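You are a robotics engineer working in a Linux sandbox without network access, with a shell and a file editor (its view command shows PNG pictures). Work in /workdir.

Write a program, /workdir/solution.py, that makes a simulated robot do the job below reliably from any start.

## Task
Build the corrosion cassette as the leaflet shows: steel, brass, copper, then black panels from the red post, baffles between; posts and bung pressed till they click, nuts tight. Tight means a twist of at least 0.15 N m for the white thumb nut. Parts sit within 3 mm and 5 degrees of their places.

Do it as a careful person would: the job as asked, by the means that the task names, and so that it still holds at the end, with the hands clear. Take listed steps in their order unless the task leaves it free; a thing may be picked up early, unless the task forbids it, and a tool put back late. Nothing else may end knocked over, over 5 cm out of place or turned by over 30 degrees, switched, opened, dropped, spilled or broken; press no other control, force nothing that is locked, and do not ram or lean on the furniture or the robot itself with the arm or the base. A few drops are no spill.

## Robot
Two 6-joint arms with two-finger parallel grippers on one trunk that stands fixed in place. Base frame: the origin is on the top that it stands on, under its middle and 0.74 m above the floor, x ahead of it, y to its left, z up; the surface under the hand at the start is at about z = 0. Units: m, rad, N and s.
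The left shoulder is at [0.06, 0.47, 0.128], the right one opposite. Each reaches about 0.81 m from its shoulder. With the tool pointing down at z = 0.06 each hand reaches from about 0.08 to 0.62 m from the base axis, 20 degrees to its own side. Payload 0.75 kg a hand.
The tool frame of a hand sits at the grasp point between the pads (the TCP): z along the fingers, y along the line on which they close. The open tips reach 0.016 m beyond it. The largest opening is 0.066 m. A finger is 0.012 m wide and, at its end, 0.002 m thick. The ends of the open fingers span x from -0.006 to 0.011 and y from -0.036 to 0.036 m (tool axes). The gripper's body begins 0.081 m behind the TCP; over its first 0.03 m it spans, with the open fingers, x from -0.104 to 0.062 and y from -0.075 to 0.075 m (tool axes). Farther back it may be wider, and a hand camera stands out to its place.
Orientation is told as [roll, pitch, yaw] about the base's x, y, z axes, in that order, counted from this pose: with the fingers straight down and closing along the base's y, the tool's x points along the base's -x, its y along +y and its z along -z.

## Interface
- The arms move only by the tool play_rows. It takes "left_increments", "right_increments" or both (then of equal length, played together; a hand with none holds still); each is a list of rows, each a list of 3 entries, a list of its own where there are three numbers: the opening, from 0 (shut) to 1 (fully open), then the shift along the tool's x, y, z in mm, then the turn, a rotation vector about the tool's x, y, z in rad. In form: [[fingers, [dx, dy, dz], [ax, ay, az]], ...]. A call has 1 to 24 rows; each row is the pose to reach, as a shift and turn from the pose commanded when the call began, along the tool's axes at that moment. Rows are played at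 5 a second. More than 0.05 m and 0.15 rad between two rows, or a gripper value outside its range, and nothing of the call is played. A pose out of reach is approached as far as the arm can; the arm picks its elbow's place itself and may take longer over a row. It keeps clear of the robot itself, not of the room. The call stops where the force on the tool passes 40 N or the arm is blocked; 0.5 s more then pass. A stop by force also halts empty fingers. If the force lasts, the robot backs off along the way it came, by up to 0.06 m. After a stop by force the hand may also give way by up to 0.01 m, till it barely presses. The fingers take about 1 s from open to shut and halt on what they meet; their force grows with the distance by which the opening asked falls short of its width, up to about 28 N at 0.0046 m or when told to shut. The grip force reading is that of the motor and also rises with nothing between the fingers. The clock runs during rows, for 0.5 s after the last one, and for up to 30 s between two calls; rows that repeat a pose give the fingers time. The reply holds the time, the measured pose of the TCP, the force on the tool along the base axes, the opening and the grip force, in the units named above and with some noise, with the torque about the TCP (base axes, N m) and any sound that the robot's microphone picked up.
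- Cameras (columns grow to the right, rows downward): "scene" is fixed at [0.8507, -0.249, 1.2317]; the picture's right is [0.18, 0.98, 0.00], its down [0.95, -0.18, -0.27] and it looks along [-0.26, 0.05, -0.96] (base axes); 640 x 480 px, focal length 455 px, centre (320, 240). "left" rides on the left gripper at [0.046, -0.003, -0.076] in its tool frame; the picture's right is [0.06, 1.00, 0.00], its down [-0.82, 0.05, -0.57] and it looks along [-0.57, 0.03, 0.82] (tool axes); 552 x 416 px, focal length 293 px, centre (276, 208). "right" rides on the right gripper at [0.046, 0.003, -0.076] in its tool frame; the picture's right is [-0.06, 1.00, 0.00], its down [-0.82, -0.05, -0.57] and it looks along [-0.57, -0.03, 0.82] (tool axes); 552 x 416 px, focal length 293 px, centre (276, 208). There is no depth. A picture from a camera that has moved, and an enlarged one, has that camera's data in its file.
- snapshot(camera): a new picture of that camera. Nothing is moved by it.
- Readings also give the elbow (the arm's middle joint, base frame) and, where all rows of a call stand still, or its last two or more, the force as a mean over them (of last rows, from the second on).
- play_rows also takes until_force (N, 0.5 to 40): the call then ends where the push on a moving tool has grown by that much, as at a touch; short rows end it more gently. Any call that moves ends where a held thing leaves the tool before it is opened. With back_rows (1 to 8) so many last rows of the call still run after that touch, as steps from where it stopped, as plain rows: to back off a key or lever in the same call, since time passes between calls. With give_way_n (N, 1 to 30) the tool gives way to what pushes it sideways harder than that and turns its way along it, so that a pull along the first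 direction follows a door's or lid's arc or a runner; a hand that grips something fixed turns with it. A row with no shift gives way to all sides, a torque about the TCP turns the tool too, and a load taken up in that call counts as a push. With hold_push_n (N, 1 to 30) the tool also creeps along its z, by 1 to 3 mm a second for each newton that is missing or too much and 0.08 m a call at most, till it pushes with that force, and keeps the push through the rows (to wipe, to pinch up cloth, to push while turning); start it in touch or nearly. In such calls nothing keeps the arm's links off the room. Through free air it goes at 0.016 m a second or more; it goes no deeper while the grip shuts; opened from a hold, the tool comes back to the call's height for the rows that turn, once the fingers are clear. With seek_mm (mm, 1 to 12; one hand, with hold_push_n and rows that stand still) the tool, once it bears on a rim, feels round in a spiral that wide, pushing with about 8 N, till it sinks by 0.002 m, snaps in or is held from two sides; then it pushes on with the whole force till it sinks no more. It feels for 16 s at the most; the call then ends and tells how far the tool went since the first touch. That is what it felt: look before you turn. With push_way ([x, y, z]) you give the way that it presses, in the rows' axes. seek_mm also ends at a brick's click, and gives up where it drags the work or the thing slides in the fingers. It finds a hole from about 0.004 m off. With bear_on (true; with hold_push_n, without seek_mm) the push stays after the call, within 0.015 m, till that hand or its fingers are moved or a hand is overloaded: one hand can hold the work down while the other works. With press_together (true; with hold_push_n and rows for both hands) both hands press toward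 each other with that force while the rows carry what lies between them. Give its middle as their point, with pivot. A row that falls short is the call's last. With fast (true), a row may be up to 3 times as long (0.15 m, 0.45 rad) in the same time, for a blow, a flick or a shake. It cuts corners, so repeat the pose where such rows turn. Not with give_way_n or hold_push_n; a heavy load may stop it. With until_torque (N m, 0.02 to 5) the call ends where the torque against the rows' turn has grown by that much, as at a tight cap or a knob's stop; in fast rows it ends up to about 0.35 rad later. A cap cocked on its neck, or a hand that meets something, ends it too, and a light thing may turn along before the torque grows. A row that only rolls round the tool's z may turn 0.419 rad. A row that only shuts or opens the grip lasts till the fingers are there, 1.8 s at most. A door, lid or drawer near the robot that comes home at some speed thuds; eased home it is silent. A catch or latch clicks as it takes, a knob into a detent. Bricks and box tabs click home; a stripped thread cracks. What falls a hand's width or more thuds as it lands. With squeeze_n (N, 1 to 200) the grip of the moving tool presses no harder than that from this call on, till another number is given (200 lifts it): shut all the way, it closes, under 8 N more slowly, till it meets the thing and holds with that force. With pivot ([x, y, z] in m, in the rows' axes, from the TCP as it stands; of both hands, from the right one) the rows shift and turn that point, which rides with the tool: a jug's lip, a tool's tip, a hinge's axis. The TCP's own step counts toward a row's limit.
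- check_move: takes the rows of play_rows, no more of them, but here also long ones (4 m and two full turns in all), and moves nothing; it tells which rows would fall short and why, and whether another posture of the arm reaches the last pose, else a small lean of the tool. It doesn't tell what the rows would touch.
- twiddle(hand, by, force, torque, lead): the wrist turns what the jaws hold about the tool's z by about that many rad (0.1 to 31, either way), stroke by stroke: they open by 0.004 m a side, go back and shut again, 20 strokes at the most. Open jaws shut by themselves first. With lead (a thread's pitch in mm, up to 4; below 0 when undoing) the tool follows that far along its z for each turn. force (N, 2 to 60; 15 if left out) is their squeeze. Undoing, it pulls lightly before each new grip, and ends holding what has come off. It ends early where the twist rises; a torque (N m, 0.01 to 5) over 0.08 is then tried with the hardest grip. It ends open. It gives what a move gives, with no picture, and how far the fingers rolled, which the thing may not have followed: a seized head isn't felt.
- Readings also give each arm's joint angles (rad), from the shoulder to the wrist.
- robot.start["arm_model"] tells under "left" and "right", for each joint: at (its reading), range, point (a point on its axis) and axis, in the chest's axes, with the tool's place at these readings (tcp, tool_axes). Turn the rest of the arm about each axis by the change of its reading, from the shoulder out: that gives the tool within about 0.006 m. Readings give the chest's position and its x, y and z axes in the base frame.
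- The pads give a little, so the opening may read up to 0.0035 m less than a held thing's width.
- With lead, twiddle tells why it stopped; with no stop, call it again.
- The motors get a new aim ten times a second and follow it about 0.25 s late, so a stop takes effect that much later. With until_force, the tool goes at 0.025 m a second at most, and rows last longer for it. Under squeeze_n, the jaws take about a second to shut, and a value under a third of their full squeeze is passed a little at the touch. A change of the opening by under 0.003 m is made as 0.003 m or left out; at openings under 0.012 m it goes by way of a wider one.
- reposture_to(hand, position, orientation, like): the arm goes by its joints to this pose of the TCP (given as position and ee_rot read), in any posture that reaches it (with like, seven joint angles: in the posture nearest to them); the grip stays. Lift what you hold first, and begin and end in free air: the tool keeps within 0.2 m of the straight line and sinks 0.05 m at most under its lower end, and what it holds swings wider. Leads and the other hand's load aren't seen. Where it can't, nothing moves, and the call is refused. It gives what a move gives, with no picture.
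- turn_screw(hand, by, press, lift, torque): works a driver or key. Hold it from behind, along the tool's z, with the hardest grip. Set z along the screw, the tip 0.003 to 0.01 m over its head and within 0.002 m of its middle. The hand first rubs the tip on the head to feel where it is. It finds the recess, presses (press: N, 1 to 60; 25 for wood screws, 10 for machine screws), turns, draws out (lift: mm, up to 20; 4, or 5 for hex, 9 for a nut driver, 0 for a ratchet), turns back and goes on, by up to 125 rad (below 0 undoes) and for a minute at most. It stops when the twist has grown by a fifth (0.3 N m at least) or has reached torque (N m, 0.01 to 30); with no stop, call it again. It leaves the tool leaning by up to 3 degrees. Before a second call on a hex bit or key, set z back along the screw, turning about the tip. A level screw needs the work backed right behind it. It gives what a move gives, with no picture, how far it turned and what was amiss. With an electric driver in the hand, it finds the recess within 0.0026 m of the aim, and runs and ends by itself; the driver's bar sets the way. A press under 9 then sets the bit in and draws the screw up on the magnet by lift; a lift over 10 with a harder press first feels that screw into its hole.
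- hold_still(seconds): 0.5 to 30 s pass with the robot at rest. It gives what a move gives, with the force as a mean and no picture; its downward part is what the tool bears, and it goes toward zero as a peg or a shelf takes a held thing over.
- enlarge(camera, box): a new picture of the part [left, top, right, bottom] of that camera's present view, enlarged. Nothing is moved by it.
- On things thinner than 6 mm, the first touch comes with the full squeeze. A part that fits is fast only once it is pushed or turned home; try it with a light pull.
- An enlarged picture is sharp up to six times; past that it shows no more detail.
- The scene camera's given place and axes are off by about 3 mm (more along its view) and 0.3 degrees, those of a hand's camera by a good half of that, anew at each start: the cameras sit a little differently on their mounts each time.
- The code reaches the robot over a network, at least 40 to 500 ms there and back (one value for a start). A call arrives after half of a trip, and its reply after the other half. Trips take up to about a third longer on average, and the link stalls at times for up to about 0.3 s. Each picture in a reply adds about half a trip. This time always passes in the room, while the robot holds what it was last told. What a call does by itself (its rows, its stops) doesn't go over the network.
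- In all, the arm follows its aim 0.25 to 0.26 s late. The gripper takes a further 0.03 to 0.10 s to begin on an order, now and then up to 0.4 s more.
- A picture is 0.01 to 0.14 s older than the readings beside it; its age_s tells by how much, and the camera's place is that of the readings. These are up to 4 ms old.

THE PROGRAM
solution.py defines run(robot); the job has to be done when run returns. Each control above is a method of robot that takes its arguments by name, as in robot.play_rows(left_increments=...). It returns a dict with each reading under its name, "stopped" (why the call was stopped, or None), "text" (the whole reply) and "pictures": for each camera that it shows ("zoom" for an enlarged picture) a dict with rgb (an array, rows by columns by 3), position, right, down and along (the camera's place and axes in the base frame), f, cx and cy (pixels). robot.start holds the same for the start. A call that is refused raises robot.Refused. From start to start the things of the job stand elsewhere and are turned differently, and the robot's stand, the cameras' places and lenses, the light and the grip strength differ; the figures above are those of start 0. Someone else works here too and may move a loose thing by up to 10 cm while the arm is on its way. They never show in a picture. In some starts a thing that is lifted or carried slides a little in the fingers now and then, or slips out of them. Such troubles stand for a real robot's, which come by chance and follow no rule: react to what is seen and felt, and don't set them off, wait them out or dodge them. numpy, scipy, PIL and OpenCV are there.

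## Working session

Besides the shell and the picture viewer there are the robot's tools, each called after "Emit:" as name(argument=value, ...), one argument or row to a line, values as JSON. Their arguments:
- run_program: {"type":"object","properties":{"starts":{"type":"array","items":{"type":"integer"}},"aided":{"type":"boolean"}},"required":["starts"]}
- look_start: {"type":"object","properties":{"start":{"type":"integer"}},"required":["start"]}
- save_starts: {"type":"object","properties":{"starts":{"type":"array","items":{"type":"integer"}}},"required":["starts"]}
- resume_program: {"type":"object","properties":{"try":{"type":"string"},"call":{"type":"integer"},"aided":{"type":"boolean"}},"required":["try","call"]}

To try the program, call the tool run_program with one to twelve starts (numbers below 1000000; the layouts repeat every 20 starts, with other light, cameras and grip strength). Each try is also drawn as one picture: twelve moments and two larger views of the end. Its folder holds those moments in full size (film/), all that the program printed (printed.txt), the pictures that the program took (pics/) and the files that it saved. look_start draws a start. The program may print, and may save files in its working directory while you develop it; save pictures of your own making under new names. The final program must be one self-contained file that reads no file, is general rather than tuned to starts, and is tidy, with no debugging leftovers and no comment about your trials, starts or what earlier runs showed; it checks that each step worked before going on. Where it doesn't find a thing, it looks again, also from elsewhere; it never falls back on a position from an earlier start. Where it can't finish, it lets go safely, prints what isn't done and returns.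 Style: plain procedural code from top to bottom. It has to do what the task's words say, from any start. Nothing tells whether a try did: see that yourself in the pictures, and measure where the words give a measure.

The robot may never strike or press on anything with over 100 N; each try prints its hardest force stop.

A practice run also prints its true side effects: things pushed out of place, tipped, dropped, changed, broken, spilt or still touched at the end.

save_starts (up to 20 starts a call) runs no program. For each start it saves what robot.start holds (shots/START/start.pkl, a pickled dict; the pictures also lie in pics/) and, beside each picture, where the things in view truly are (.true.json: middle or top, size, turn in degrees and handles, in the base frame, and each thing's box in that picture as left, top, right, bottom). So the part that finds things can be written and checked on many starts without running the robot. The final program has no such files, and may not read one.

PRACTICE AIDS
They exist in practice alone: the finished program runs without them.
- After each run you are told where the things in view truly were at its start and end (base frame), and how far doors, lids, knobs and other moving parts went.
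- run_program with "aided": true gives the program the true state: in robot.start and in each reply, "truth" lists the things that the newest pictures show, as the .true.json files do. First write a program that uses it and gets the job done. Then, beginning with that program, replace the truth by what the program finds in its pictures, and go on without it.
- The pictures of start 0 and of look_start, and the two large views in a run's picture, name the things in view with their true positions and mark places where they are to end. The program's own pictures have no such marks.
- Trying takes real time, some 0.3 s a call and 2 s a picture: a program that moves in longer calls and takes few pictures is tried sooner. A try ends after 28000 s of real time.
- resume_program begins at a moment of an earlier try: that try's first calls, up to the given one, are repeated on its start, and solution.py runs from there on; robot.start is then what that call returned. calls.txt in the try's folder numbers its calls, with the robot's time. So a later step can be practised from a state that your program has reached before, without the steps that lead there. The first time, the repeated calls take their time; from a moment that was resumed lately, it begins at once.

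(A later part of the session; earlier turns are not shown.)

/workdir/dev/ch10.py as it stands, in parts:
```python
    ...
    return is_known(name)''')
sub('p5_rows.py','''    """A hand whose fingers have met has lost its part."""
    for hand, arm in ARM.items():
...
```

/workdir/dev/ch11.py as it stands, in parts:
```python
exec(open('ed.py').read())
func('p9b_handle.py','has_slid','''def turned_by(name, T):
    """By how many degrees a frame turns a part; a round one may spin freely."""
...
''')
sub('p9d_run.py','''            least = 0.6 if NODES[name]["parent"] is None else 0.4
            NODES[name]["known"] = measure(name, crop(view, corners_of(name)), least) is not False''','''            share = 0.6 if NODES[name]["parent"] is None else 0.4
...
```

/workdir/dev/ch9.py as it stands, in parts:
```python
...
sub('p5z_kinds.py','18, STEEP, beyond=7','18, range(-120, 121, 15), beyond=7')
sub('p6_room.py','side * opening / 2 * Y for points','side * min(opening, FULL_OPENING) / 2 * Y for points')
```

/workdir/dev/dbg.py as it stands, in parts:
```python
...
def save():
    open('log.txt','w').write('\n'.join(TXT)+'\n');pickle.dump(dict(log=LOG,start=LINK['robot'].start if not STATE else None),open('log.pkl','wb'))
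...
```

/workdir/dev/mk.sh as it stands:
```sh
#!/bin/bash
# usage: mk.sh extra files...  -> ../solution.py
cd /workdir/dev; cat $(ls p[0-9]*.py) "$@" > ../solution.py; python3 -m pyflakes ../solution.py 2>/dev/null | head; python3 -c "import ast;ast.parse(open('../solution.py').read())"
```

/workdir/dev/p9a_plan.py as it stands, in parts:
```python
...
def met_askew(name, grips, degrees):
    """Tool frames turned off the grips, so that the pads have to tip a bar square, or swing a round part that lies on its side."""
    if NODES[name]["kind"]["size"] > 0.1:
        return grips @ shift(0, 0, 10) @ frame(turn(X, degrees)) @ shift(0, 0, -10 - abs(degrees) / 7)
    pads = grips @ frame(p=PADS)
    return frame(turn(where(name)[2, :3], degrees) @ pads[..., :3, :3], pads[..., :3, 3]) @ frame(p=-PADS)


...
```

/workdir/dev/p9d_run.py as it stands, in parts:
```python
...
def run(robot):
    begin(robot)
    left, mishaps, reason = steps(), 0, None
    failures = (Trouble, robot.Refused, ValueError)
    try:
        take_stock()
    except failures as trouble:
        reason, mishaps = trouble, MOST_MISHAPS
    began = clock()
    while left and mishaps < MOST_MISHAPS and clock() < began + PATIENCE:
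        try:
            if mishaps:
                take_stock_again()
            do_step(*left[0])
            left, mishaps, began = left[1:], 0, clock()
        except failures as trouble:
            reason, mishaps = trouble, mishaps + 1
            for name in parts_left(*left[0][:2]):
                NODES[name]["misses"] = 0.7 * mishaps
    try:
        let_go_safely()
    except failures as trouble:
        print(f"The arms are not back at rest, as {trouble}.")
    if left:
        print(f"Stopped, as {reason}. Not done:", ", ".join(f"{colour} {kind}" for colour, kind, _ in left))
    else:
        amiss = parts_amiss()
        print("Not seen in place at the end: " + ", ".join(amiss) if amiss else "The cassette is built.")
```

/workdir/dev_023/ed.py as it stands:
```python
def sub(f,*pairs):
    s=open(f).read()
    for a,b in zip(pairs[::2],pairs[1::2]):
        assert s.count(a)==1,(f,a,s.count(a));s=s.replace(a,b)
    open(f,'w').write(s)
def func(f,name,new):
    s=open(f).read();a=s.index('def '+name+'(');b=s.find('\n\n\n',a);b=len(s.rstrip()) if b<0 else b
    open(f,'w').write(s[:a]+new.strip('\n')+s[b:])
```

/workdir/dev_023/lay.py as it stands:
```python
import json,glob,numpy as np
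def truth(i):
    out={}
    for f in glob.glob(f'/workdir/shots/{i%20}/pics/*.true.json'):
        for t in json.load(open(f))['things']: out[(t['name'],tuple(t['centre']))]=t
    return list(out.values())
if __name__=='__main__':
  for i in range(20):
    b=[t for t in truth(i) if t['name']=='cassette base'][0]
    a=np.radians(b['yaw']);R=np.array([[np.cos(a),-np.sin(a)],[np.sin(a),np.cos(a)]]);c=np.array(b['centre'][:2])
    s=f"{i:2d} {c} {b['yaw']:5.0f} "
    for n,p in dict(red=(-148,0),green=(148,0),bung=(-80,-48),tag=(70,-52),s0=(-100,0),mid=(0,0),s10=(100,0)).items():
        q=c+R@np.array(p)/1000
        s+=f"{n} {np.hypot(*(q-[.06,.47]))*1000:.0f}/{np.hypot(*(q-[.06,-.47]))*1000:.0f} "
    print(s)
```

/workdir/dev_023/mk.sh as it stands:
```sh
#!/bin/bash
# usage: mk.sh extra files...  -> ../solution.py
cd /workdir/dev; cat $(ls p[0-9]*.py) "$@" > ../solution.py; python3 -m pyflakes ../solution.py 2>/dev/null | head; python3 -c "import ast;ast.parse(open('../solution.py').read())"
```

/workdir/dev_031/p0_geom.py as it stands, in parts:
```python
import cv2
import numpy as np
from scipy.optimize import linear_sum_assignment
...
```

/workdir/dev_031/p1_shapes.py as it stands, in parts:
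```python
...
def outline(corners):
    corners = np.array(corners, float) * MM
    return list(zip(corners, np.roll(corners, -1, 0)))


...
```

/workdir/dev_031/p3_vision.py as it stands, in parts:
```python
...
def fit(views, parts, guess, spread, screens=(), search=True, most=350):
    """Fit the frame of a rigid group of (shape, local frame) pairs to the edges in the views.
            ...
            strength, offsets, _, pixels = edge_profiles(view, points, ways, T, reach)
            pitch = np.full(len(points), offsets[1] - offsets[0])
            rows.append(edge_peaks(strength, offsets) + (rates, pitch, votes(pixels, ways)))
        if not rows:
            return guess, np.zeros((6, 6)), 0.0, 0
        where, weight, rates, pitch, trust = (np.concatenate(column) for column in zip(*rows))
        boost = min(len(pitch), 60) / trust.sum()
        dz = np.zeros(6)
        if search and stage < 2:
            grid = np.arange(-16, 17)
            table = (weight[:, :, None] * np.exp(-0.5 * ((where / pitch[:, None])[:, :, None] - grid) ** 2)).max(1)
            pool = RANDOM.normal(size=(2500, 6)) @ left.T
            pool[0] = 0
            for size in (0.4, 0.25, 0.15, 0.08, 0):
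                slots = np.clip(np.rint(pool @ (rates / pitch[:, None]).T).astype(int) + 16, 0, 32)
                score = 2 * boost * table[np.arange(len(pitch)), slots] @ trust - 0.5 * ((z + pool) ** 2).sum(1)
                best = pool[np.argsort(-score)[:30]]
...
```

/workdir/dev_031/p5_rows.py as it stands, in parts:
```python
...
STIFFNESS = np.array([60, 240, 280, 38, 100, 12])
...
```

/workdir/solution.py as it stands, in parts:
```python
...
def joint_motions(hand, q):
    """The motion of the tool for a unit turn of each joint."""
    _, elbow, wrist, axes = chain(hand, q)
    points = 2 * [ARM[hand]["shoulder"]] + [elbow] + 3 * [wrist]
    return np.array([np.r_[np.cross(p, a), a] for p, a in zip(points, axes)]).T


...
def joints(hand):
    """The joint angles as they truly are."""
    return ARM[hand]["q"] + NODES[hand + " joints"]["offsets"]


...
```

```bash
cd /workdir/dev; cat p1_shapes.py; sed -n '1,/^def fit(/p' p3_vision.py; sed -n '1,/^def try_fit/p' p7_look.py; sed -n '/^def aim_camera/,$p' p7_look.py; sed -n '/^def oddness/,/^def note_clutter/p' p8_find.py
```

```text
# ---------------------------------------------------------------- shapes (given in millimetres)

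def solid(corners, lined=True):
    """A convex body: its corners, its face planes and its sharp edges."""
    corners = np.array(corners, float) * MM
    planes = ConvexHull(corners).equations
    planes = planes[np.unique(np.round(planes, 6) + 0.0, axis=0, return_index=True)[1]]
    on = np.abs(corners @ planes[:, :3].T + planes[:, 3]) < 1e-7
    lines = []
    for i in range(len(corners) if lined else 0):
        for j in range(i):
            faces = planes[on[i] & on[j], :3]
            if len(faces) == 2:
                lines.append((corners[i], corners[j]))
    return dict(corners=corners, planes=planes, lines=lines)


def box(x0, x1, y0, y1, z0, z1, lined=True):
    return solid([(x, y, z) for x in (x0, x1) for y in (y0, y1) for z in (z0, z1)], lined)


def ring_points(radius, z, x=0.0, y=0.0, n=16):
    a = np.arange(n) * 2 * np.pi / n
    return np.c_[x + radius * np.cos(a), y + radius * np.sin(a), np.full(n, float(z))]


def circle(radius, z, x=0.0, y=0.0):
    return outline(ring_points(radius, z, x, y, 8 * max(4, round(radius))))


def outline(corners):
    corners = np.array(corners, float) * MM
    return list(zip(corners, np.roll(corners, -1, 0)))


def square(half, z, x=0.0, y=0.0):
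    return outline([(x + a * half, y + b * half, z) for a, b in ((1, 1), (1, -1), (-1, -1), (-1, 1))])


def rod(radius, z0, z1, x=0.0, y=0.0):
    """An upright cylinder; its side lines depend on where it is seen from."""
    body = solid(np.r_[ring_points(radius, z0, x, y), ring_points(radius, z1, x, y)], False)
    body["lines"] = circle(radius, z0, x, y) + circle(radius, z1, x, y)
    body["rod"] = np.array([radius, z0, z1, x, y]) * MM
    return body


def shape(solids, marks=()):
    """A rigid thing: solids that hide what is behind them, and points along its true edges."""
    planes = np.zeros((len(solids), max(len(s["planes"]) for s in solids), 4))
    planes[:, :, 3] = -1
    for k, s in enumerate(solids):
        planes[k, :len(s["planes"])] = s["planes"]
    lines = [line for s in solids for line in s["lines"]]
    points, ways, marked = [np.zeros((0, 3))], [np.zeros((0, 3))], [np.zeros(0, bool)]
    for k, (a, b) in enumerate(lines + list(marks)):
        n = max(1, round(np.linalg.norm(b - a) / MM))
        points.append(a + np.outer((np.arange(n) + 0.5) / n, b - a))
        ways.append(np.tile(unit(b - a), (n, 1)))
        marked.append(np.full(n, k >= len(lines)))
    points, ways, marked = np.concatenate(points), np.concatenate(ways), np.concatenate(marked)
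    u = unit(np.cross(ways, [0.31, 0.53, 0.79]))
    filled = np.zeros(len(points))
    for a in np.arange(24) * np.pi / 12:
        probe = points + 0.2 * MM * (np.cos(a) * u + np.sin(a) * np.cross(ways, u))
        filled += ((planes[:, :, :3] @ probe.T + planes[:, :, 3:]) < 0).all(1).any(0)
    keep = marked | ((np.abs(filled - 12) > 1) & (filled < 22))
    bounds = np.array([[s["corners"].min(0), s["corners"].max(0)] for s in solids])
    return dict(solids=solids, planes=planes, points=points[keep], ways=ways[keep], bounds=bounds,
                corners=np.concatenate([s["corners"] for s in solids]), rods=[s["rod"] for s in solids if "rod" in s])


def skin(form, spacing):
    """Points spread over the surface of a shape, about so many millimetres apart."""
    points = []
    for body in form["solids"]:
        for a, b, c in body["corners"][ConvexHull(body["corners"]).simplices]:
            n = int(2 * max(np.linalg.norm(b - a), np.linalg.norm(c - a), np.linalg.norm(c - b)) / (spacing * MM)) + 1
            i, j = np.triu_indices(n + 1)
            points.append(a + np.outer(i, b - a) / n + np.outer(j - i, c - a) / n)
    points = np.concatenate([form["corners"]] + points)
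    return points[np.sort(np.unique(np.floor(points / (spacing * MM) + 0.37), axis=0, return_index=True)[1])]


def gap_to(form, points):
    """About how far points are from a shape; below zero they are inside."""
    points = points.astype(np.float32)
    return np.min([(points @ body["planes"][:, :3].T.astype(np.float32) + body["planes"][:, 3].astype(np.float32)).max(-1)
                   for body in form["solids"]], 0)


# ---------------------------------------------------------------- pictures

def camera_frame(picture):
    R = np.array([picture["right"], picture["down"], picture["along"]], float).T
    u, _, v = np.linalg.svd(R)
    return frame(u @ v, picture["position"])


def tone_of(rgb):
    return np.log(rgb.astype(np.float32) + 25)


def view_of(picture, T):
    """A picture with its lens and with the camera's frame T."""
    rgb = np.asarray(picture["rgb"])[:, :, :3]
    return dict(rgb=rgb, tone=tone_of(rgb), T=T, f=picture["f"],
                centre=np.array([picture["cx"] - 0.5, picture["cy"] - 0.5]), blurred={})


def project(view, points):
    c = apply(inv(view["T"]), points)
    return view["centre"] + view["f"] * c[..., :2] / np.maximum(c[..., 2:], 1e-3)


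def on_level(view, pixels, z):
    """Where the rays through these pixels meet the height z."""
    flat = (np.asarray(pixels, float) - view["centre"]) / view["f"]
    rays = np.concatenate([flat, np.ones(flat.shape[:-1] + (1,))], -1) @ view["T"][:3, :3].T
    return view["T"][:3, 3] + rays * (z - view["T"][2, 3]) / np.minimum(rays[..., 2:], -1e-3)


def inside(view, pixels, border=3):
    height, width = view["rgb"].shape[:2]
    return ((pixels > border) & (pixels < [width - 1 - border, height - 1 - border])).all(-1)


def sample(image, pixels):
    flat = pixels.reshape(-1, pixels.shape[-2], 2).astype(np.float32)
    out = cv2.remap(image, flat[..., 0], flat[..., 1], cv2.INTER_LINEAR, borderMode=cv2.BORDER_REPLICATE)
    return out.reshape(pixels.shape[:-1] + (-1,))


def hidden(points, eye, things, grow=-0.08 * MM):
    """Which points are cut off from the eye by any of the (shape, frame) pairs."""
    out = np.zeros(len(points), bool)
    for form, T in things:
        p, e = apply(inv(T), points), apply(inv(T), eye)
        d = e - p
        d[np.abs(d) < 1e-9] = 1e-9
        for planes, (low, high) in zip(form["planes"], form["bounds"]):
            a, b = (low - abs(grow) - p) / d, (high + abs(grow) - p) / d
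            near = np.flatnonzero(~out & (np.minimum(a, b).max(1).clip(0) < np.maximum(a, b).min(1).clip(None, 1)))
            if len(near):
                gap = p[near] @ planes[:, :3].T + planes[:, 3] - grow
                rate = d[near] @ planes[:, :3].T + 1e-15
                t = -gap / rate
                out[near] = np.where(rate < 0, t, 0).max(1).clip(0) < np.where(rate > 0, t, 1).min(1).clip(None, 1)
    return out


def edges_of(things, eye):
    """Points and directions along the edges of the (shape, frame) pairs, as seen from the eye."""
    points, ways = [], []
    for form, T in things:
        p, w = [form["points"]], [form["ways"]]
        e = apply(inv(T), eye)
        for radius, z0, z1, x, y in form["rods"]:
            far = np.hypot(e[0] - x, e[1] - y)
            for sign in (-1, 1) if far > 1.2 * radius else ():
                a = np.arctan2(e[1] - y, e[0] - x) + sign * np.arccos(radius / far)
                z = np.arange(z0 + 0.5 * MM, z1, MM)
                p.append(np.c_[np.full(len(z), x + radius * np.cos(a)), np.full(len(z), y + radius * np.sin(a)), z])
                w.append(np.tile(Z, (len(z), 1)))
        points.append(apply(T, np.concatenate(p)))
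        ways.append(np.concatenate(w) @ T[:3, :3].T)
    return np.concatenate(points), np.concatenate(ways)


def visible_edges(view, things, screens, most):
    """Edge points of the things that the view should show, with their directions."""
    eye = view["T"][:3, 3]
    points, ways = edges_of(things, eye)
    pixels = project(view, points)
    keep = inside(view, pixels) & ((points - eye) @ view["T"][:3, 2] > 0.02)
    keep &= np.linalg.norm(np.cross(ways, unit(points - eye)), axis=1) > 0.25
    order = np.flatnonzero(keep)
    order = order[np.random.default_rng(1).permutation(len(order))]
    order = order[np.sort(np.unique(np.c_[pixels[order] // 3, np.round(2 * ways[order])], axis=0, return_index=True)[1])]
    order = order[:4 * most]
    order = order[~hidden(points[order], eye, things)]
    order = order[~hidden(points[order], eye, [*screens, *view.get("screens", ())], 1.0 * MM)][:most]
    return points[order], ways[order]


def edge_profiles(view, points, ways, T, reach):
    """Across each edge point: how sharply the picture changes, and how a step of frame T moves the point."""
    pixels = project(view, points)
    along = unit(project(view, points + 0.1 * MM * ways) - pixels)
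    across = np.c_[-along[:, 1], along[:, 0]]
    pitch = max(0.5, reach / 14)
    offsets = np.arange(-16, 17) * pitch
    blur = round(max(0.7, 0.7 * pitch), 1)
    if blur not in view["blurred"]:
        view["blurred"][blur] = cv2.GaussianBlur(view["tone"], (0, 0), blur)
    grid = pixels[:, None] + offsets[None, :, None] * across[:, None]
    span = max(1.5, pitch) * along[:, None]
    before, middle, after = (sample(view["blurred"][blur], grid + s * span) for s in (-1, 0, 1))
    mean = (before + middle + after) / 3
    change = (mean[:, 2:] - mean[:, :-2]) / (2 * pitch)
    drift = (after - before)[:, 1:-1] / (2 * max(1.5, pitch))
    size = [np.sqrt(c.mean(2) ** 2 + 4 * c.var(2)) * blur for c in (change, drift)]
    strength = np.maximum(size[0] - size[1], 0) * inside(view, grid[:, 1:-1], 1)
    arms = points - T[:3, 3]
    moves = [np.tile(a, (len(points), 1)) for a in T[:3, :3].T] + [np.cross(a, arms) for a in T[:3, :3].T]
    rates = np.stack([((project(view, points + 1e-5 * m) - pixels) * across).sum(1) / 1e-5 for m in moves], 1)
    return strength, offsets[1:-1], rates, pixels


def edge_peaks(strength, offsets):
    """The crests of the profiles: their exact offsets, and weights that saturate with contrast."""
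    a, b, c = strength[:, :-2], strength[:, 1:-1], strength[:, 2:]
    crest = (b > a) & (b >= c) & (b > 0.004)
    where = offsets[1:-1] + (offsets[1] - offsets[0]) * 0.5 * (c - a) / np.maximum(2 * b - a - c, 1e-9) * crest
    return where, crest * b ** 2 / (b ** 2 + 0.016 ** 2) * (b / (b.max(1, keepdims=True) + 1e-9)) ** 0.3


def votes(pixels, ways):
    """Neighbours along an edge err together, so they share one vote; thus a short edge is not outvoted by a long one."""
    cells = np.c_[pixels // 64, np.round(2 * np.abs(ways))]
    _, group, sizes = np.unique(cells, axis=0, return_inverse=True, return_counts=True)
    return 1.5 / (2 + sizes[group.ravel()])


def fit(views, parts, guess, spread, screens=(), search=True, most=350):


# ---------------------------------------------------------------- measuring with the cameras

def plain_view(camera):
    """The whole field of a camera as it stands, without taking a picture."""
    picture = LINK["first pictures"][camera]
    return dict(rgb=picture["rgb"], T=where(camera + " lens"), f=picture["f"],
                centre=np.array([picture["cx"], picture["cy"]]) - 0.5)


def take_picture(camera, corners=None):
    """A new picture, enlarged to hold the given pixels of the whole field."""
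    size = np.array(plain_view(camera)["rgb"].shape[1::-1])
    low, high = (0 * size, size) if corners is None else (corners.min(0).clip(0, size), corners.max(0).clip(0, size))
    half = max(1 / 6, ((high - low) / size).max()) * size / 2
    if half[0] > 0.45 * size[0]:
        picture = call("snapshot", camera=camera)["pictures"][camera]
    else:
        middle = np.clip((low + high) / 2, half, size - half)
        edges = np.rint(np.r_[middle - half, middle + half]).astype(int).tolist()
        picture = call("enlarge", camera=camera, box=edges)["pictures"]["zoom"]
    creep = np.eye(4) if camera == "scene" else inv(ARM[camera]["read"] @ ARM[camera]["mount"]) @ camera_frame(picture)
    return dict(view_of(picture, where(camera + " lens") @ creep), camera=camera, creep=creep)


def picture_of(camera, points, margin=0.012):
    around = (points[:, None] + margin * np.r_[np.eye(3), -np.eye(3)]).reshape(-1, 3)
    return take_picture(camera, project(plain_view(camera), around))


def screens_for(camera, but):
    """All that may hide something from a camera."""
    out = things(but)
    for hand in HANDS:
        out += finger_things(hand) if hand == camera else arm_things(hand)
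    return out


def group_of(name):
    """A thing's own shape with the parts that sit fast on it."""
    names = [other for other, node in NODES.items() if node["parent"] == name and node.get("fast")]
    return [name] + names, [(NODES[name]["form"], np.eye(4))] + [(NODES[n]["form"], NODES[n]["T"]) for n in names]


def refresh(view):
    """Give a view the place of its camera as it is now believed to be."""
    view["T"] = where(view["camera"] + " lens") @ view["creep"]
    return view


def try_fit(name, view, spread=0, parts=None, screens=None):
def aim_camera(hand, groups, distance, liking, but=(), content=0.0):
    """Bring a hand's camera to where it sees the groups of points well, from a direction that it likes.

    It stays where it is if that costs less than it is content with, or about as little as any other place."""
    count, target = 5000, np.mean([group.mean(0) for group in groups], 0)
    ways = unit(RANDOM.normal(size=(count, 3)))
    ways[:, 2] = np.abs(ways[:, 2])
    sideways = unit(np.cross(ways, RANDOM.normal(size=(count, 3))))
    R = np.stack([sideways, np.cross(-ways, sideways), -ways], -1) @ about(X, RANDOM.uniform(-0.4, 0.05, count))
    cameras = frame(R, target + ways * distance * RANDOM.uniform(0.8, 2, (count, 1)))
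    tools = np.r_[where(hand)[None], cameras @ inv(NODES[hand + " lens"]["T"])]
    q = joints_to(hand, tools)
    eyes = (tools @ NODES[hand + " lens"]["T"])[:, :3, 3] - target
    costs = 0.5 * strain(q) + 3 * np.abs(np.log(np.linalg.norm(eyes, axis=1) / distance)) + liking(unit(eyes))
    costs[1:] += 0.7 + 0.3 * np.linalg.norm(q[1:] - q[0], axis=1)
    order = np.r_[0, np.argsort(costs[1:])[:900] + 1]
    order = order[np.isfinite(costs[order])]
    screens, best = things(but) + arm_things(OTHER[hand]), (np.inf, None)
    for batch in np.array_split(order, 45):
        if len(batch) and costs[batch].min() < best[0]:
            for k in batch[room_for(hand, q[batch]) > np.where(batch, 30 * MM, 20 * MM)]:
                cost = costs[k] + 8 * (1 - sight(hand, tools[k], groups, screens)) if costs[k] < best[0] else np.inf
                best = min(best, (cost - 100 * (k == 0 and cost < content), k), key=lambda pair: pair[0])
    if best[1]:
        travel(hand, q[best[1]], False)
    return best[1] is not None
def oddness(view, owner, pale=False):
    """How much each pixel differs in tint or brightness from the others of its owner, from zero to one."""
    tone = np.log(cv2.GaussianBlur(view["rgb"].astype(np.float32), (0, 0), 1) + 4)
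    light = tone.mean(2)
    tint, odd = tone - light[..., None], np.zeros_like(light)
    for on in (owner == k for k in np.unique(owner)):
        usual, lighter = np.median(tint[on], 0), light[on] - np.median(light[on])
        shade, paler = 1 + 12 * usual.std(), (usual - tint[on]) @ usual / (usual @ usual + 0.002)
        odd[on] = np.max([(tint[on] - usual).std(1) / (0.04 + 0.35 * usual.std()) - 0.6, pale * (3 * paler - 0.7),
                          lighter / 0.2 / shade - 0.5, -lighter / 0.45 / shade - 0.3], 0).clip(0, 1)
    return cv2.morphologyEx(odd, cv2.MORPH_OPEN, np.ones((3, 3), np.uint8))


def note_clutter(view):
```

```bash
cd /workdir/dev; cp ../solution.py /tmp/devsol.py; ./mk.sh; cat > unused.py <<'EOF'
import ast,builtins
src=open('/workdir/solution.py').read();tree=ast.parse(src)
fns={n.name:n for n in tree.body if isinstance(n,ast.FunctionDef)}
calls={}
for n in ast.walk(tree):
    if isinstance(n,ast.Call) and isinstance(n.func,ast.Name) and n.func.id in fns: calls.setdefault(n.func.id,[]).append(n)
for name,f in fns.items():
    args=[a.arg for a in f.args.args];nd=len(f.args.defaults)
    for k in range(len(args)-nd,len(args)):
        used=[len(c.args)>k or any(kw.arg in(args[k],None) for kw in c.keywords) or any(isinstance(a,ast.Starred) for a in c.args) for c in calls.get(name,[])]
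        if not any(used): print('never given',name,args[k])
        elif all(used): print('always given',name,args[k])
    names={x.id for x in ast.walk(f) if isinstance(x,ast.Name) and isinstance(x.ctx,ast.Load)}
    stores={x.id for x in ast.walk(f) if isinstance(x,ast.Name) and isinstance(x.ctx,ast.Store)}|set(args)
    for a in stores:
        if a not in names and a!='_': print('unused local',name,a)
        if a in fns or a in dir(builtins) and a!='_': print('shadows',name,a)
print(max(map(len,src.split('\n'))),sum(len(l)>130 for l in src.split('\n')))
EOF
python3 unused.py; grep -n "#" ../solution.py | grep -v "# -----"; grep -n "^# -----" ../solution.py
```

```text
always given square x
never given square y
shadows hidden things
shadows edges_of things
shadows visible_edges things
shadows edge_peaks where
always given fit screens
never given fit search
shadows fit where
shadows fit things
shadows fit doubt
shadows in_rows steps
never given lean_for torque
shadows map_room patch
shadows measure least
shadows hunt rest
shadows measure_fixtures least
shadows round_nut heading
shadows twist_taken heading
131 1
1182:COLOURS = dict(  # ranges of hue, saturation and value, once the table has been given its own colour
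13:# ---------------------------------------------------------------- frames
90:# ---------------------------------------------------------------- shapes (given in millimetres)
181:# ---------------------------------------------------------------- the kit
245:# ---------------------------------------------------------------- pictures
432:# ---------------------------------------------------------------- the arms
503:# ---------------------------------------------------------------- belief: one Kalman filter over all frames
632:# ---------------------------------------------------------------- moving along given joint angles
789:# ---------------------------------------------------------------- how each kind of part can lie and be held
866:# ---------------------------------------------------------------- the room: what stands where, and how much space is left
973:# ---------------------------------------------------------------- getting about
1038:# ---------------------------------------------------------------- measuring with the cameras
1179:# ---------------------------------------------------------------- finding things by their colours
1697:# ---------------------------------------------------------------- planning: which hand, which grip, and what lies between
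1890:# ---------------------------------------------------------------- handling parts
2113:# ---------------------------------------------------------------- putting parts in their places
2312:# ---------------------------------------------------------------- running the nuts down
2410:# ---------------------------------------------------------------- the job
```

```bash
cd /workdir/dev; mkdir -p bak; cp p[0-9]*.py bak/; python3 - <<'EOF'
import ast,re
exec(open('ed.py').read())
def rename(f,fn,old,new):
    src=open(f).read();lines=src.split('\n')
    node=[n for n in ast.parse(src).body if isinstance(n,ast.FunctionDef) and n.name==fn][0]
    hits=[(x.lineno,x.col_offset) for x in ast.walk(node) if isinstance(x,ast.Name) and x.id==old or isinstance(x,ast.arg) and x.arg==old]
    assert hits and not any(isinstance(x,ast.Name) and x.id==new or isinstance(x,ast.arg) and x.arg==new for x in ast.walk(node)),(fn,old,new)
    for l,c in sorted(hits,reverse=True):
        s=lines[l-1];assert s[c:c+len(old)]==old;lines[l-1]=s[:c]+new+s[c+len(old):]
    open(f,'w').write('\n'.join(lines))
for fn in('hidden','edges_of','visible_edges','fit'): rename('p3_vision.py',fn,'things','bodies')
rename('p3_vision.py','edge_peaks','where','places');rename('p3_vision.py','fit','where','places');rename('p3_vision.py','fit','doubt','play_in_pixels')
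sub('p3_vision.py','''            play_in_pixels = np.percentile(np.linalg.norm(rates @ left, axis=1), 80)
            reach = np.clip(2.5 * play_in_pixels, 7, 70)
''','''            reach = np.clip(2.5 * np.percentile(np.linalg.norm(rates @ left, axis=1), 80), 7, 70)
''','screens=(), search=True, most=350','screens, most=350','if search and stage < 2:','if stage < 2:','edges of the things that the view' if 0 else 'def fit(views','def fit(views')
rename('p5_rows.py','in_rows','steps','speeds');rename('p6_room.py','map_room','patch','window')
rename('p7_look.py','measure','least','needed');rename('p9b_handle.py','measure_fixtures','least','needed')
rename('p8_find.py','hunt','rest','ground');rename('p9c_nuts.py','round_nut','heading','degrees');rename('p9c_nuts.py','twist_taken','heading','first')
func('p1_shapes.py','square','''
def square(half, z, x):
    return outline([(x + a * half, b * half, z) for a, b in ((1, 1), (1, -1), (-1, -1), (-1, 1))])
''')
func('p5_rows.py','lean_for','''
def lean_for(hand, point, force):
    """By how much each soft joint must be aimed past its place to bear on a point with a force."""
    return joint_motions(hand, joints(hand)).T @ np.r_[force, np.cross(point, force)] / STIFFNESS
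''')
sub('p0_geom.py','import cv2\n','''"""Build the corrosion cassette with two soft arms.

Things are found by their colours in the scene camera and measured by fitting the edges of their shapes in all three
cameras. One Kalman filter holds their frames together with the errors of the arms and the lenses. For each step of the
leaflet a planner picks the hand and the grip, with a hand-over or a regrasp where the reach asks for one. Each part is
watched into its place and checked there; after a mishap the work is looked over again and the step is taken up anew.
"""
import cv2
''')
sub('p9d_run.py','(Trouble, robot.Refused, ValueError)','(Trouble, robot.Refused, ValueError, LookupError, cv2.error)')
sub('p9a_plan.py','''    """Tool frames turned off the grips, so that the pads have to tip a bar square, or swing a round part that lies on its side."""''','''    """Tool frames turned off the grips: the pads then tip a bar square, or swing a round part that lies on its side."""''')
EOF
./mk.sh; python3 unused.py; python3 lint.py; grep -n "least=\|rest=\|search=\|things=" ../solution.py; diff <(cat bak/p[0-9]*.py) ../solution.py | grep "^>" | cut -c1-140
```

```text
130 0
unused ['run']
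2529 lines
> """Build the corrosion cassette with two soft arms.
> 
> Things are found by their colours in the scene camera and measured by fitting the edges of their shapes in all three
> cameras. One Kalman filter holds their frames together with the errors of the arms and the lenses. For each step of the
> leaflet a planner picks the hand and the grip, with a hand-over or a regrasp where the reach asks for one. Each part is
> watched into its place and checked there; after a mishap the work is looked over again and the step is taken up anew.
> """
> def square(half, z, x):
>     return outline([(x + a * half, b * half, z) for a, b in ((1, 1), (1, -1), (-1, -1), (-1, 1))])
> def hidden(points, eye, bodies, grow=-0.08 * MM):
>     for form, T in bodies:
> def edges_of(bodies, eye):
>     for form, T in bodies:
> def visible_edges(view, bodies, screens, most):
>     points, ways = edges_of(bodies, eye)
>     order = order[~hidden(points[order], eye, bodies)]
>     places = offsets[1:-1] + (offsets[1] - offsets[0]) * 0.5 * (c - a) / np.maximum(2 * b - a - c, 1e-9) * crest
>     return places, crest * b ** 2 / (b ** 2 + 0.016 ** 2) * (b / (b.max(1, keepdims=True) + 1e-9)) ** 0.3
> def fit(views, parts, guess, spread, screens, most=350):
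>         bodies = [(form, T @ local) for form, local in parts]
>             points, ways = visible_edges(view, bodies, screens, most)
>             reach = np.clip(2.5 * np.percentile(np.linalg.norm(rates @ left, axis=1), 80), 7, 70)
>         places, weight, rates, pitch, trust = (np.concatenate(column) for column in zip(*rows))
>         if stage < 2:
>             table = (weight[:, :, None] * np.exp(-0.5 * ((places / pitch[:, None])[:, :, None] - grid) ** 2)).max(1)
>             miss = places - (rates @ dz)[:, None]
>     speeds = np.minimum(1, np.minimum(np.arange(1, count + 1) / 2.5, np.arange(count - 1, -1, -1) / 3) + 0.02)
>     marks = np.cumsum(speeds) / speeds.sum() * effort[-1]
> def lean_for(hand, point, force):
>     """By how much each soft joint must be aimed past its place to bear on a point with a force."""
>     return joint_motions(hand, joints(hand)).T @ np.r_[force, np.cross(point, force)] / STIFFNESS
>             window = heights[low[0]:high[0], low[1]:high[1]]
>             window[:] = np.maximum(window, np.where(top > bottom, np.rint(top / MM), 0))
> def measure(name, view, needed=None, stray=None):
>     needed = needed or (0.5 if NODES[name]["form"] is NUT else 0.7)
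>         if found["share"] < needed + 0.15:
>             better = farther["share"] > max(needed, found["share"]) + 0.06 + 4 / found["count"]
>     if found["share"] >= needed:
>     return found["share"] >= needed
> def hunt(view, colour, points, rate, poses, size, ground=None, tumbled=False):
>     for _ in range(3 if ground else 1):
>         frames = ground(frames) if ground else frames
>         tries = ground(tries) if ground and not tumbled else tries
>     """Tool frames turned off the grips: the pads then tip a bar square, or swing a round part that lies on its side."""
> def measure_fixtures(view, needed=None):
>     return [name for name in FIXTURES if is_known(name) and measure(name, view, needed, may_have_slid(name)) is False]
> def round_nut(name, grip, degrees, sink=0.0):
>     return frame(where("base")[:3, :3] @ turn(Z, degrees), where(name)[:3, 3] - sink * Z) @ grip
> def twist_taken(hand, name, grip, first, squeeze):
>         settle(hand, round_nut(name, grip, first), tries=3)
>             sweep(hand, name, grip, first - done, first - done - 4, free=False)
>     failures = (Trouble, robot.Refused, ValueError, LookupError, cv2.error)
```

```bash
cd /workdir/dev; ./mk.sh; wc -l ../solution.py; python3 -c "import ast,sys; ast.parse(open('/workdir/solution.py').read())"; cd /workdir; python3 -c "import solution; print(solution.run)"; cat dev/mk.sh; ls runs | tail -12
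```

```text
2528 ../solution.py
<function run at 0x7fe9fadc0ae0>
#!/bin/bash
# usage: mk.sh extra files...  -> ../solution.py
cd /workdir/dev; cat $(ls p[0-9]*.py) "$@" > ../solution.py; python3 -m pyflakes ../solution.py 2>/dev/null | head; python3 -c "import ast;ast.parse(open('../solution.py').read())"
030_start176
031_start173
031_start175
031_start177
031_start178
032_start162
032_start163
032_start168
032_start193
033_start213
033_start233
033_start253
```

```bash
cd /workdir/dev; timeout 500 python3 sim.py 9 bung 2>&1 | tail -20; cd /workdir/dev; python3 lint.py; python3 unused.py
```

```text
L9 bun[13]L30>60  21 s
unused ['run']
2529 lines
130 0
```

Emit:
run_program(
  starts=[305,306,309,311],
)

```text
start 305: the program ran to its end; ended at 2285 s after 1247 calls; force stops 0; side effects: none; picture: runs/034_start305/film.png
truly, at the start (base frame, m): cassette base middle [0.474, 0.06, 0.016], turned 109.0 degrees; slotted rail middle [0.636, 0.12, 0.011], turned 84.0 degrees; slotted rail middle [0.515, 0.324, 0.017], turned 180.0 degrees; steel panel middle [0.55, -0.229, 0.036], turned 90.0 degrees; steel panel middle [0.625, -0.271, 0.036], turned 90.0 degrees; white baffle middle [0.475, -0.313, 0.036], turned 90.0 degrees; brass panel middle [0.625, -0.187, 0.036], turned 90.0 degrees; brass panel middle [0.475, -0.271, 0.036], turned 90.0 degrees; white baffle middle [0.55, -0.313, 0.036], turned 90.0 degrees; copper panel middle [0.625, -0.313, 0.036], turned 90.0 degrees; copper panel middle [0.55, -0.187, 0.036], turned 90.0 degrees; white baffle middle [0.475, -0.229, 0.036], turned 90.0 degrees; anodised panel middle [0.625, -0.229, 0.036], turned 90.0 degrees; anodised panel middle [0.55, -0.271, 0.036], turned 90.0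 degrees; keeper bar middle [0.516, 0.37, 0.02], turned 180.0 degrees; purple lot tag middle [0.398, -0.22, 0.027], turned 90.0 degrees
truly, at the end (base frame, m): cassette base middle [0.474, 0.059, 0.016], turned 108.0 degrees; slotted rail middle [0.451, 0.052, 0.029], turned 108.0 degrees; slotted rail middle [0.497, 0.066, 0.029], turned -72.0 degrees; steel panel middle [0.506, -0.036, 0.056], turned 108.0 degrees; steel panel middle [0.499, -0.017, 0.056], turned 108.0 degrees; white baffle middle [0.474, 0.059, 0.056], turned 108.0 degrees; brass panel middle [0.481, 0.04, 0.056], turned 108.0 degrees; brass panel middle [0.487, 0.021, 0.056], turned 108.0 degrees; white baffle middle [0.457, 0.116, 0.056], turned -72.0 degrees; copper panel middle [0.462, 0.097, 0.056], turned -72.0 degrees; copper panel middle [0.469, 0.079, 0.056], turned 108.0 degrees; white baffle middle [0.493, 0.003, 0.056], turned 108.0 degrees; anodised panel middle [0.443, 0.154, 0.056], turned -71.0 degrees; anodised panel middle [0.449, 0.135, 0.056], turned -72.0 degrees; keeper bar middle [0.474, 0.059, 0.093], turned 108.0 degrees; purple lot tag middle [0.503, 0.141, 0.039], turned 108.0 degrees
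The cassette is built.

start 306: the program ran to its end; ended at 2167 s after 1122 calls; force stops 0; side effects: none; picture: runs/034_start306/film.png
truly, at the start (base frame, m): cassette base middle [0.423, 0.001, 0.016], turned 81.0 degrees; slotted rail middle [0.465, 0.232, 0.017], turned 180.0 degrees; slotted rail middle [0.465, 0.274, 0.017], turned 180.0 degrees; steel panel middle [0.5, -0.279, 0.036], turned 90.0 degrees; steel panel middle [0.575, -0.321, 0.036], turned 90.0 degrees; white baffle middle [0.425, -0.363, 0.036], turned 90.0 degrees; brass panel middle [0.575, -0.237, 0.036], turned 90.0 degrees; brass panel middle [0.425, -0.321, 0.036], turned 90.0 degrees; white baffle middle [0.5, -0.363, 0.036], turned 90.0 degrees; copper panel middle [0.575, -0.363, 0.036], turned 90.0 degrees; copper panel middle [0.5, -0.237, 0.036], turned 90.0 degrees; white baffle middle [0.425, -0.279, 0.036], turned 90.0 degrees; anodised panel middle [0.575, -0.279, 0.036], turned 90.0 degrees; anodised panel middle [0.5, -0.321, 0.036], turned 90.0 degrees; keeper bar middle [0.466, 0.32, 0.02], turned 180.0 degrees; purple lot tag middle [0.348, -0.27, 0.027], turned 90.0 degrees
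truly, at the end (base frame, m): cassette base middle [0.413, 0.006, 0.016], turned 84.0 degrees; slotted rail middle [0.389, 0.008, 0.029], turned 84.0 degrees; slotted rail middle [0.437, 0.003, 0.029], turned -96.0 degrees; steel panel middle [0.403, -0.094, 0.056], turned 84.0 degrees; steel panel middle [0.405, -0.074, 0.056], turned 84.0 degrees; white baffle middle [0.414, 0.006, 0.056], turned -96.0 degrees; brass panel middle [0.412, -0.015, 0.056], turned 84.0 degrees; brass panel middle [0.409, -0.034, 0.056], turned 84.0 degrees; white baffle middle [0.42, 0.065, 0.056], turned -96.0 degrees; copper panel middle [0.418, 0.045, 0.056], turned -96.0 degrees; copper panel middle [0.416, 0.026, 0.056], turned 84.0 degrees; white baffle middle [0.407, -0.054, 0.056], turned 84.0 degrees; anodised panel middle [0.424, 0.105, 0.056], turned -96.0 degrees; anodised panel middle [0.422, 0.085, 0.056], turned -95.0 degrees; keeper bar middle [0.413, 0.005, 0.093], turned -96.0 degrees; purple lot tag middle [0.472, 0.069, 0.039], turned 84.0 degrees
The cassette is built.

start 309: the program ran to its end; ended at 2443 s after 1226 calls; force stops 0; side effects: none; picture: runs/034_start309/film.png
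truly, at the start (base frame, m): cassette base middle [0.483, -0.016, 0.016], turned 90.0 degrees; slotted rail middle [0.515, 0.232, 0.017], turned 180.0 degrees; slotted rail middle [0.515, 0.274, 0.017], turned 180.0 degrees; steel panel middle [0.55, -0.279, 0.036], turned 90.0 degrees; steel panel middle [0.625, -0.321, 0.036], turned 90.0 degrees; white baffle middle [0.475, -0.363, 0.036], turned 90.0 degrees; brass panel middle [0.625, -0.237, 0.036], turned 90.0 degrees; brass panel middle [0.475, -0.321, 0.036], turned 90.0 degrees; white baffle middle [0.55, -0.363, 0.036], turned 90.0 degrees; copper panel middle [0.625, -0.363, 0.036], turned 90.0 degrees; copper panel middle [0.55, -0.237, 0.036], turned 90.0 degrees; white baffle middle [0.475, -0.279, 0.036], turned 90.0 degrees; anodised panel middle [0.625, -0.279, 0.036], turned 90.0 degrees; anodised panel middle [0.55, -0.321, 0.036], turned 90.0 degrees; keeper bar middle [0.516, 0.32, 0.02], turned 180.0 degrees; purple lot tag middle [0.398, -0.27, 0.027], turned 90.0 degrees
truly, at the end (base frame, m): cassette base middle [0.48, -0.015, 0.016], turned 92.0 degrees; slotted rail middle [0.456, -0.016, 0.029], turned 92.0 degrees; slotted rail middle [0.504, -0.014, 0.029], turned -88.0 degrees; steel panel middle [0.484, -0.115, 0.056], turned 92.0 degrees; steel panel middle [0.483, -0.095, 0.056], turned 92.0 degrees; white baffle middle [0.479, 0.045, 0.056], turned 92.0 degrees; brass panel middle [0.482, -0.055, 0.056], turned 93.0 degrees; brass panel middle [0.481, -0.035, 0.056], turned 92.0 degrees; white baffle middle [0.48, -0.015, 0.056], turned 92.0 degrees; copper panel middle [0.479, 0.025, 0.056], turned -88.0 degrees; copper panel middle [0.479, 0.005, 0.056], turned 92.0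 degrees; white baffle middle [0.482, -0.075, 0.056], turned 92.0 degrees; anodised panel middle [0.477, 0.085, 0.056], turned -88.0 degrees; anodised panel middle [0.478, 0.065, 0.056], turned -88.0 degrees; keeper bar middle [0.48, -0.016, 0.093], turned 92.0 degrees; purple lot tag middle [0.53, 0.056, 0.039], turned 92.0 degrees
The cassette is built.

start 311: the program ran to its end; ended at 2372 s after 1089 calls; force stops 0; side effects: none; picture: runs/034_start311/film.png
truly, at the start (base frame, m): cassette base middle [0.456, -0.031, 0.016], turned 91.0 degrees; slotted rail middle [0.661, 0.187, 0.011], turned -91.0 degrees; slotted rail middle [0.465, 0.224, 0.017], turned 180.0 degrees; steel panel middle [0.492, -0.334, 0.036], turned 89.0 degrees; steel panel middle [0.566, -0.377, 0.036], turned 89.0 degrees; white baffle middle [0.415, -0.417, 0.036], turned 89.0 degrees; brass panel middle [0.567, -0.293, 0.036], turned 89.0 degrees; brass panel middle [0.416, -0.375, 0.036], turned 89.0 degrees; white baffle middle [0.49, -0.418, 0.036], turned 89.0 degrees; copper panel middle [0.565, -0.419, 0.036], turned 89.0 degrees; copper panel middle [0.492, -0.292, 0.036], turned 89.0 degrees; white baffle middle [0.417, -0.333, 0.036], turned 89.0 degrees; anodised panel middle [0.567, -0.335, 0.036], turned 89.0 degrees; anodised panel middle [0.491, -0.376, 0.036], turned 89.0 degrees; keeper bar middle [0.466, 0.27, 0.02], turned 180.0 degrees; purple lot tag middle [0.34, -0.322, 0.027], turned 89.0 degrees
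truly, at the end (base frame, m): cassette base middle [0.455, -0.031, 0.016], turned 91.0 degrees; slotted rail middle [0.431, -0.031, 0.029], turned 91.0 degrees; slotted rail middle [0.479, -0.03, 0.029], turned -89.0 degrees; steel panel middle [0.457, -0.111, 0.056], turned 91.0 degrees; steel panel middle [0.458, -0.131, 0.056], turned 91.0 degrees; white baffle middle [0.456, -0.091, 0.056], turned -89.0 degrees; brass panel middle [0.456, -0.051, 0.056], turned 91.0 degrees; brass panel middle [0.456, -0.071, 0.056], turned -89.0 degrees; white baffle middle [0.455, 0.029, 0.056], turned 91.0 degrees; copper panel middle [0.455, 0.009, 0.056], turned 91.0 degrees; copper panel middle [0.454, -0.011, 0.056], turned 91.0 degrees; white baffle middle [0.456, -0.031, 0.056], turned -89.0 degrees; anodised panel middle [0.453, 0.069, 0.056], turned -89.0 degrees; anodised panel middle [0.454, 0.049, 0.056], turned 91.0 degrees; keeper bar middle [0.455, -0.032, 0.093], turned 91.0 degrees; purple lot tag middle [0.506, 0.04, 0.039], turned 91.0 degrees
The cassette is built.
```

```bash
cd /workdir; ls runs/034_start305 runs/034_start305/film; ls runs/034_start305/pics | tail -8; cat runs/034_start305/printed.txt | tail; tail -15 runs/034_start305/calls.txt | cut -c1-260
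```

```text
runs/034_start305:
calls.txt
film
film.png
pics
printed.txt
solution.py

runs/034_start305/film:
00_0s.png
01_53s.png
02_113s.png
03_225s.png
04_353s.png
05_545s.png
06_851s.png
07_1055s.png
08_1300s.png
09_1529s.png
10_1882s.png
11_2285s.png
975_zoom.json
975_zoom.png
980_zoom.json
980_zoom.png
989_zoom.json
989_zoom.png
994_zoom.json
994_zoom.png
The cassette is built.
1233 2262.2 s play_rows
1234 2262.3 s enlarge
1235 2263.0 s enlarge
1236 2263.4 s enlarge
1237 2265.1 s play_rows
1238 2267.0 s play_rows
1239 2267.1 s enlarge
1240 2267.5 s enlarge
1241 2269.0 s play_rows
1242 2270.2 s play_rows
1243 2272.1 s play_rows
1244 2276.8 s play_rows
1245 2282.2 s play_rows
1246 2285.0 s play_rows
1247 2285.1 s enlarge
```

View /workdir/runs/034_start305/film.png

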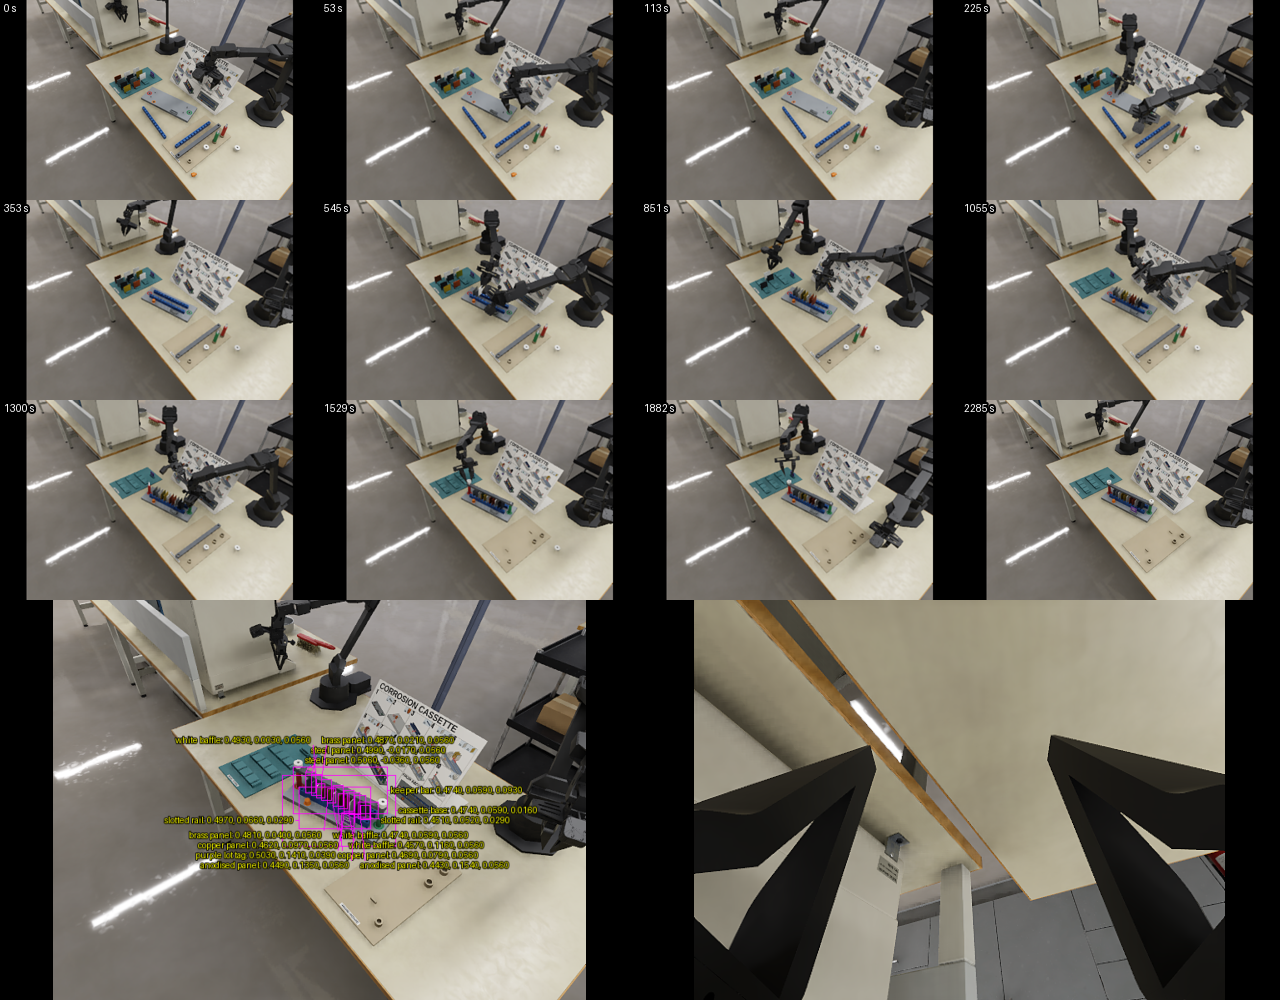

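```bash
cd /workdir; rm -f pics/a.png; cat > dev/endpics.py <<'E'
import sys,glob,os
from PIL import Image, ImageDraw
runs=sys.argv[1:]
rows=[]
for r in runs:
    fs=sorted(glob.glob(f'/workdir/runs/{r}/pics/*.png'),key=lambda f:int(os.path.basename(f).split('_')[0]))
    last=Image.open(fs[-1]).convert('RGB')
    film=sorted(glob.glob(f'/workdir/runs/{r}/film/*.png'))[-1]
    rows.append((r,last,Image.open(film).convert('RGB'),os.path.basename(fs[-1])))
W=700;H=520
out=Image.new('RGB',(2*W,H*((len(rows)+1)//2)))
for i,(r,a,b,n) in enumerate(rows):
    print(r,n,a.size,b.size)
    s=min(W/a.width,H/a.height); a=a.resize((int(a.width*s),int(a.height*s)),Image.LANCZOS)
    out.paste(a,((i%2)*W,(i//2)*H)); ImageDraw.Draw(out).text(((i%2)*W+4,(i//2)*H+4),r,fill='yellow')
out.save('/workdir/pics/a.png')
E
python3 dev/endpics.py 034_start305 034_start306 034_start309 034_start311; for r in 305 306 309 311; do grep -c twiddle runs/034_start$r/calls.txt; grep -v "play_rows$\|enlarge$" runs/034_start$r/calls.txt | awk '{$1="";$2="";$3=""; print}' | sort | uniq -c; done
```

```text
034_start305 1311_zoom.png (640, 480) (640, 400)
034_start306 1184_zoom.png (640, 480) (640, 400)
034_start309 1294_zoom.png (640, 480) (640, 400)
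034_start311 1153_zoom.png (640, 480) (640, 400)
0
     50    snapshot
0
     53    snapshot
0
     75    snapshot
0
     70    snapshot
```

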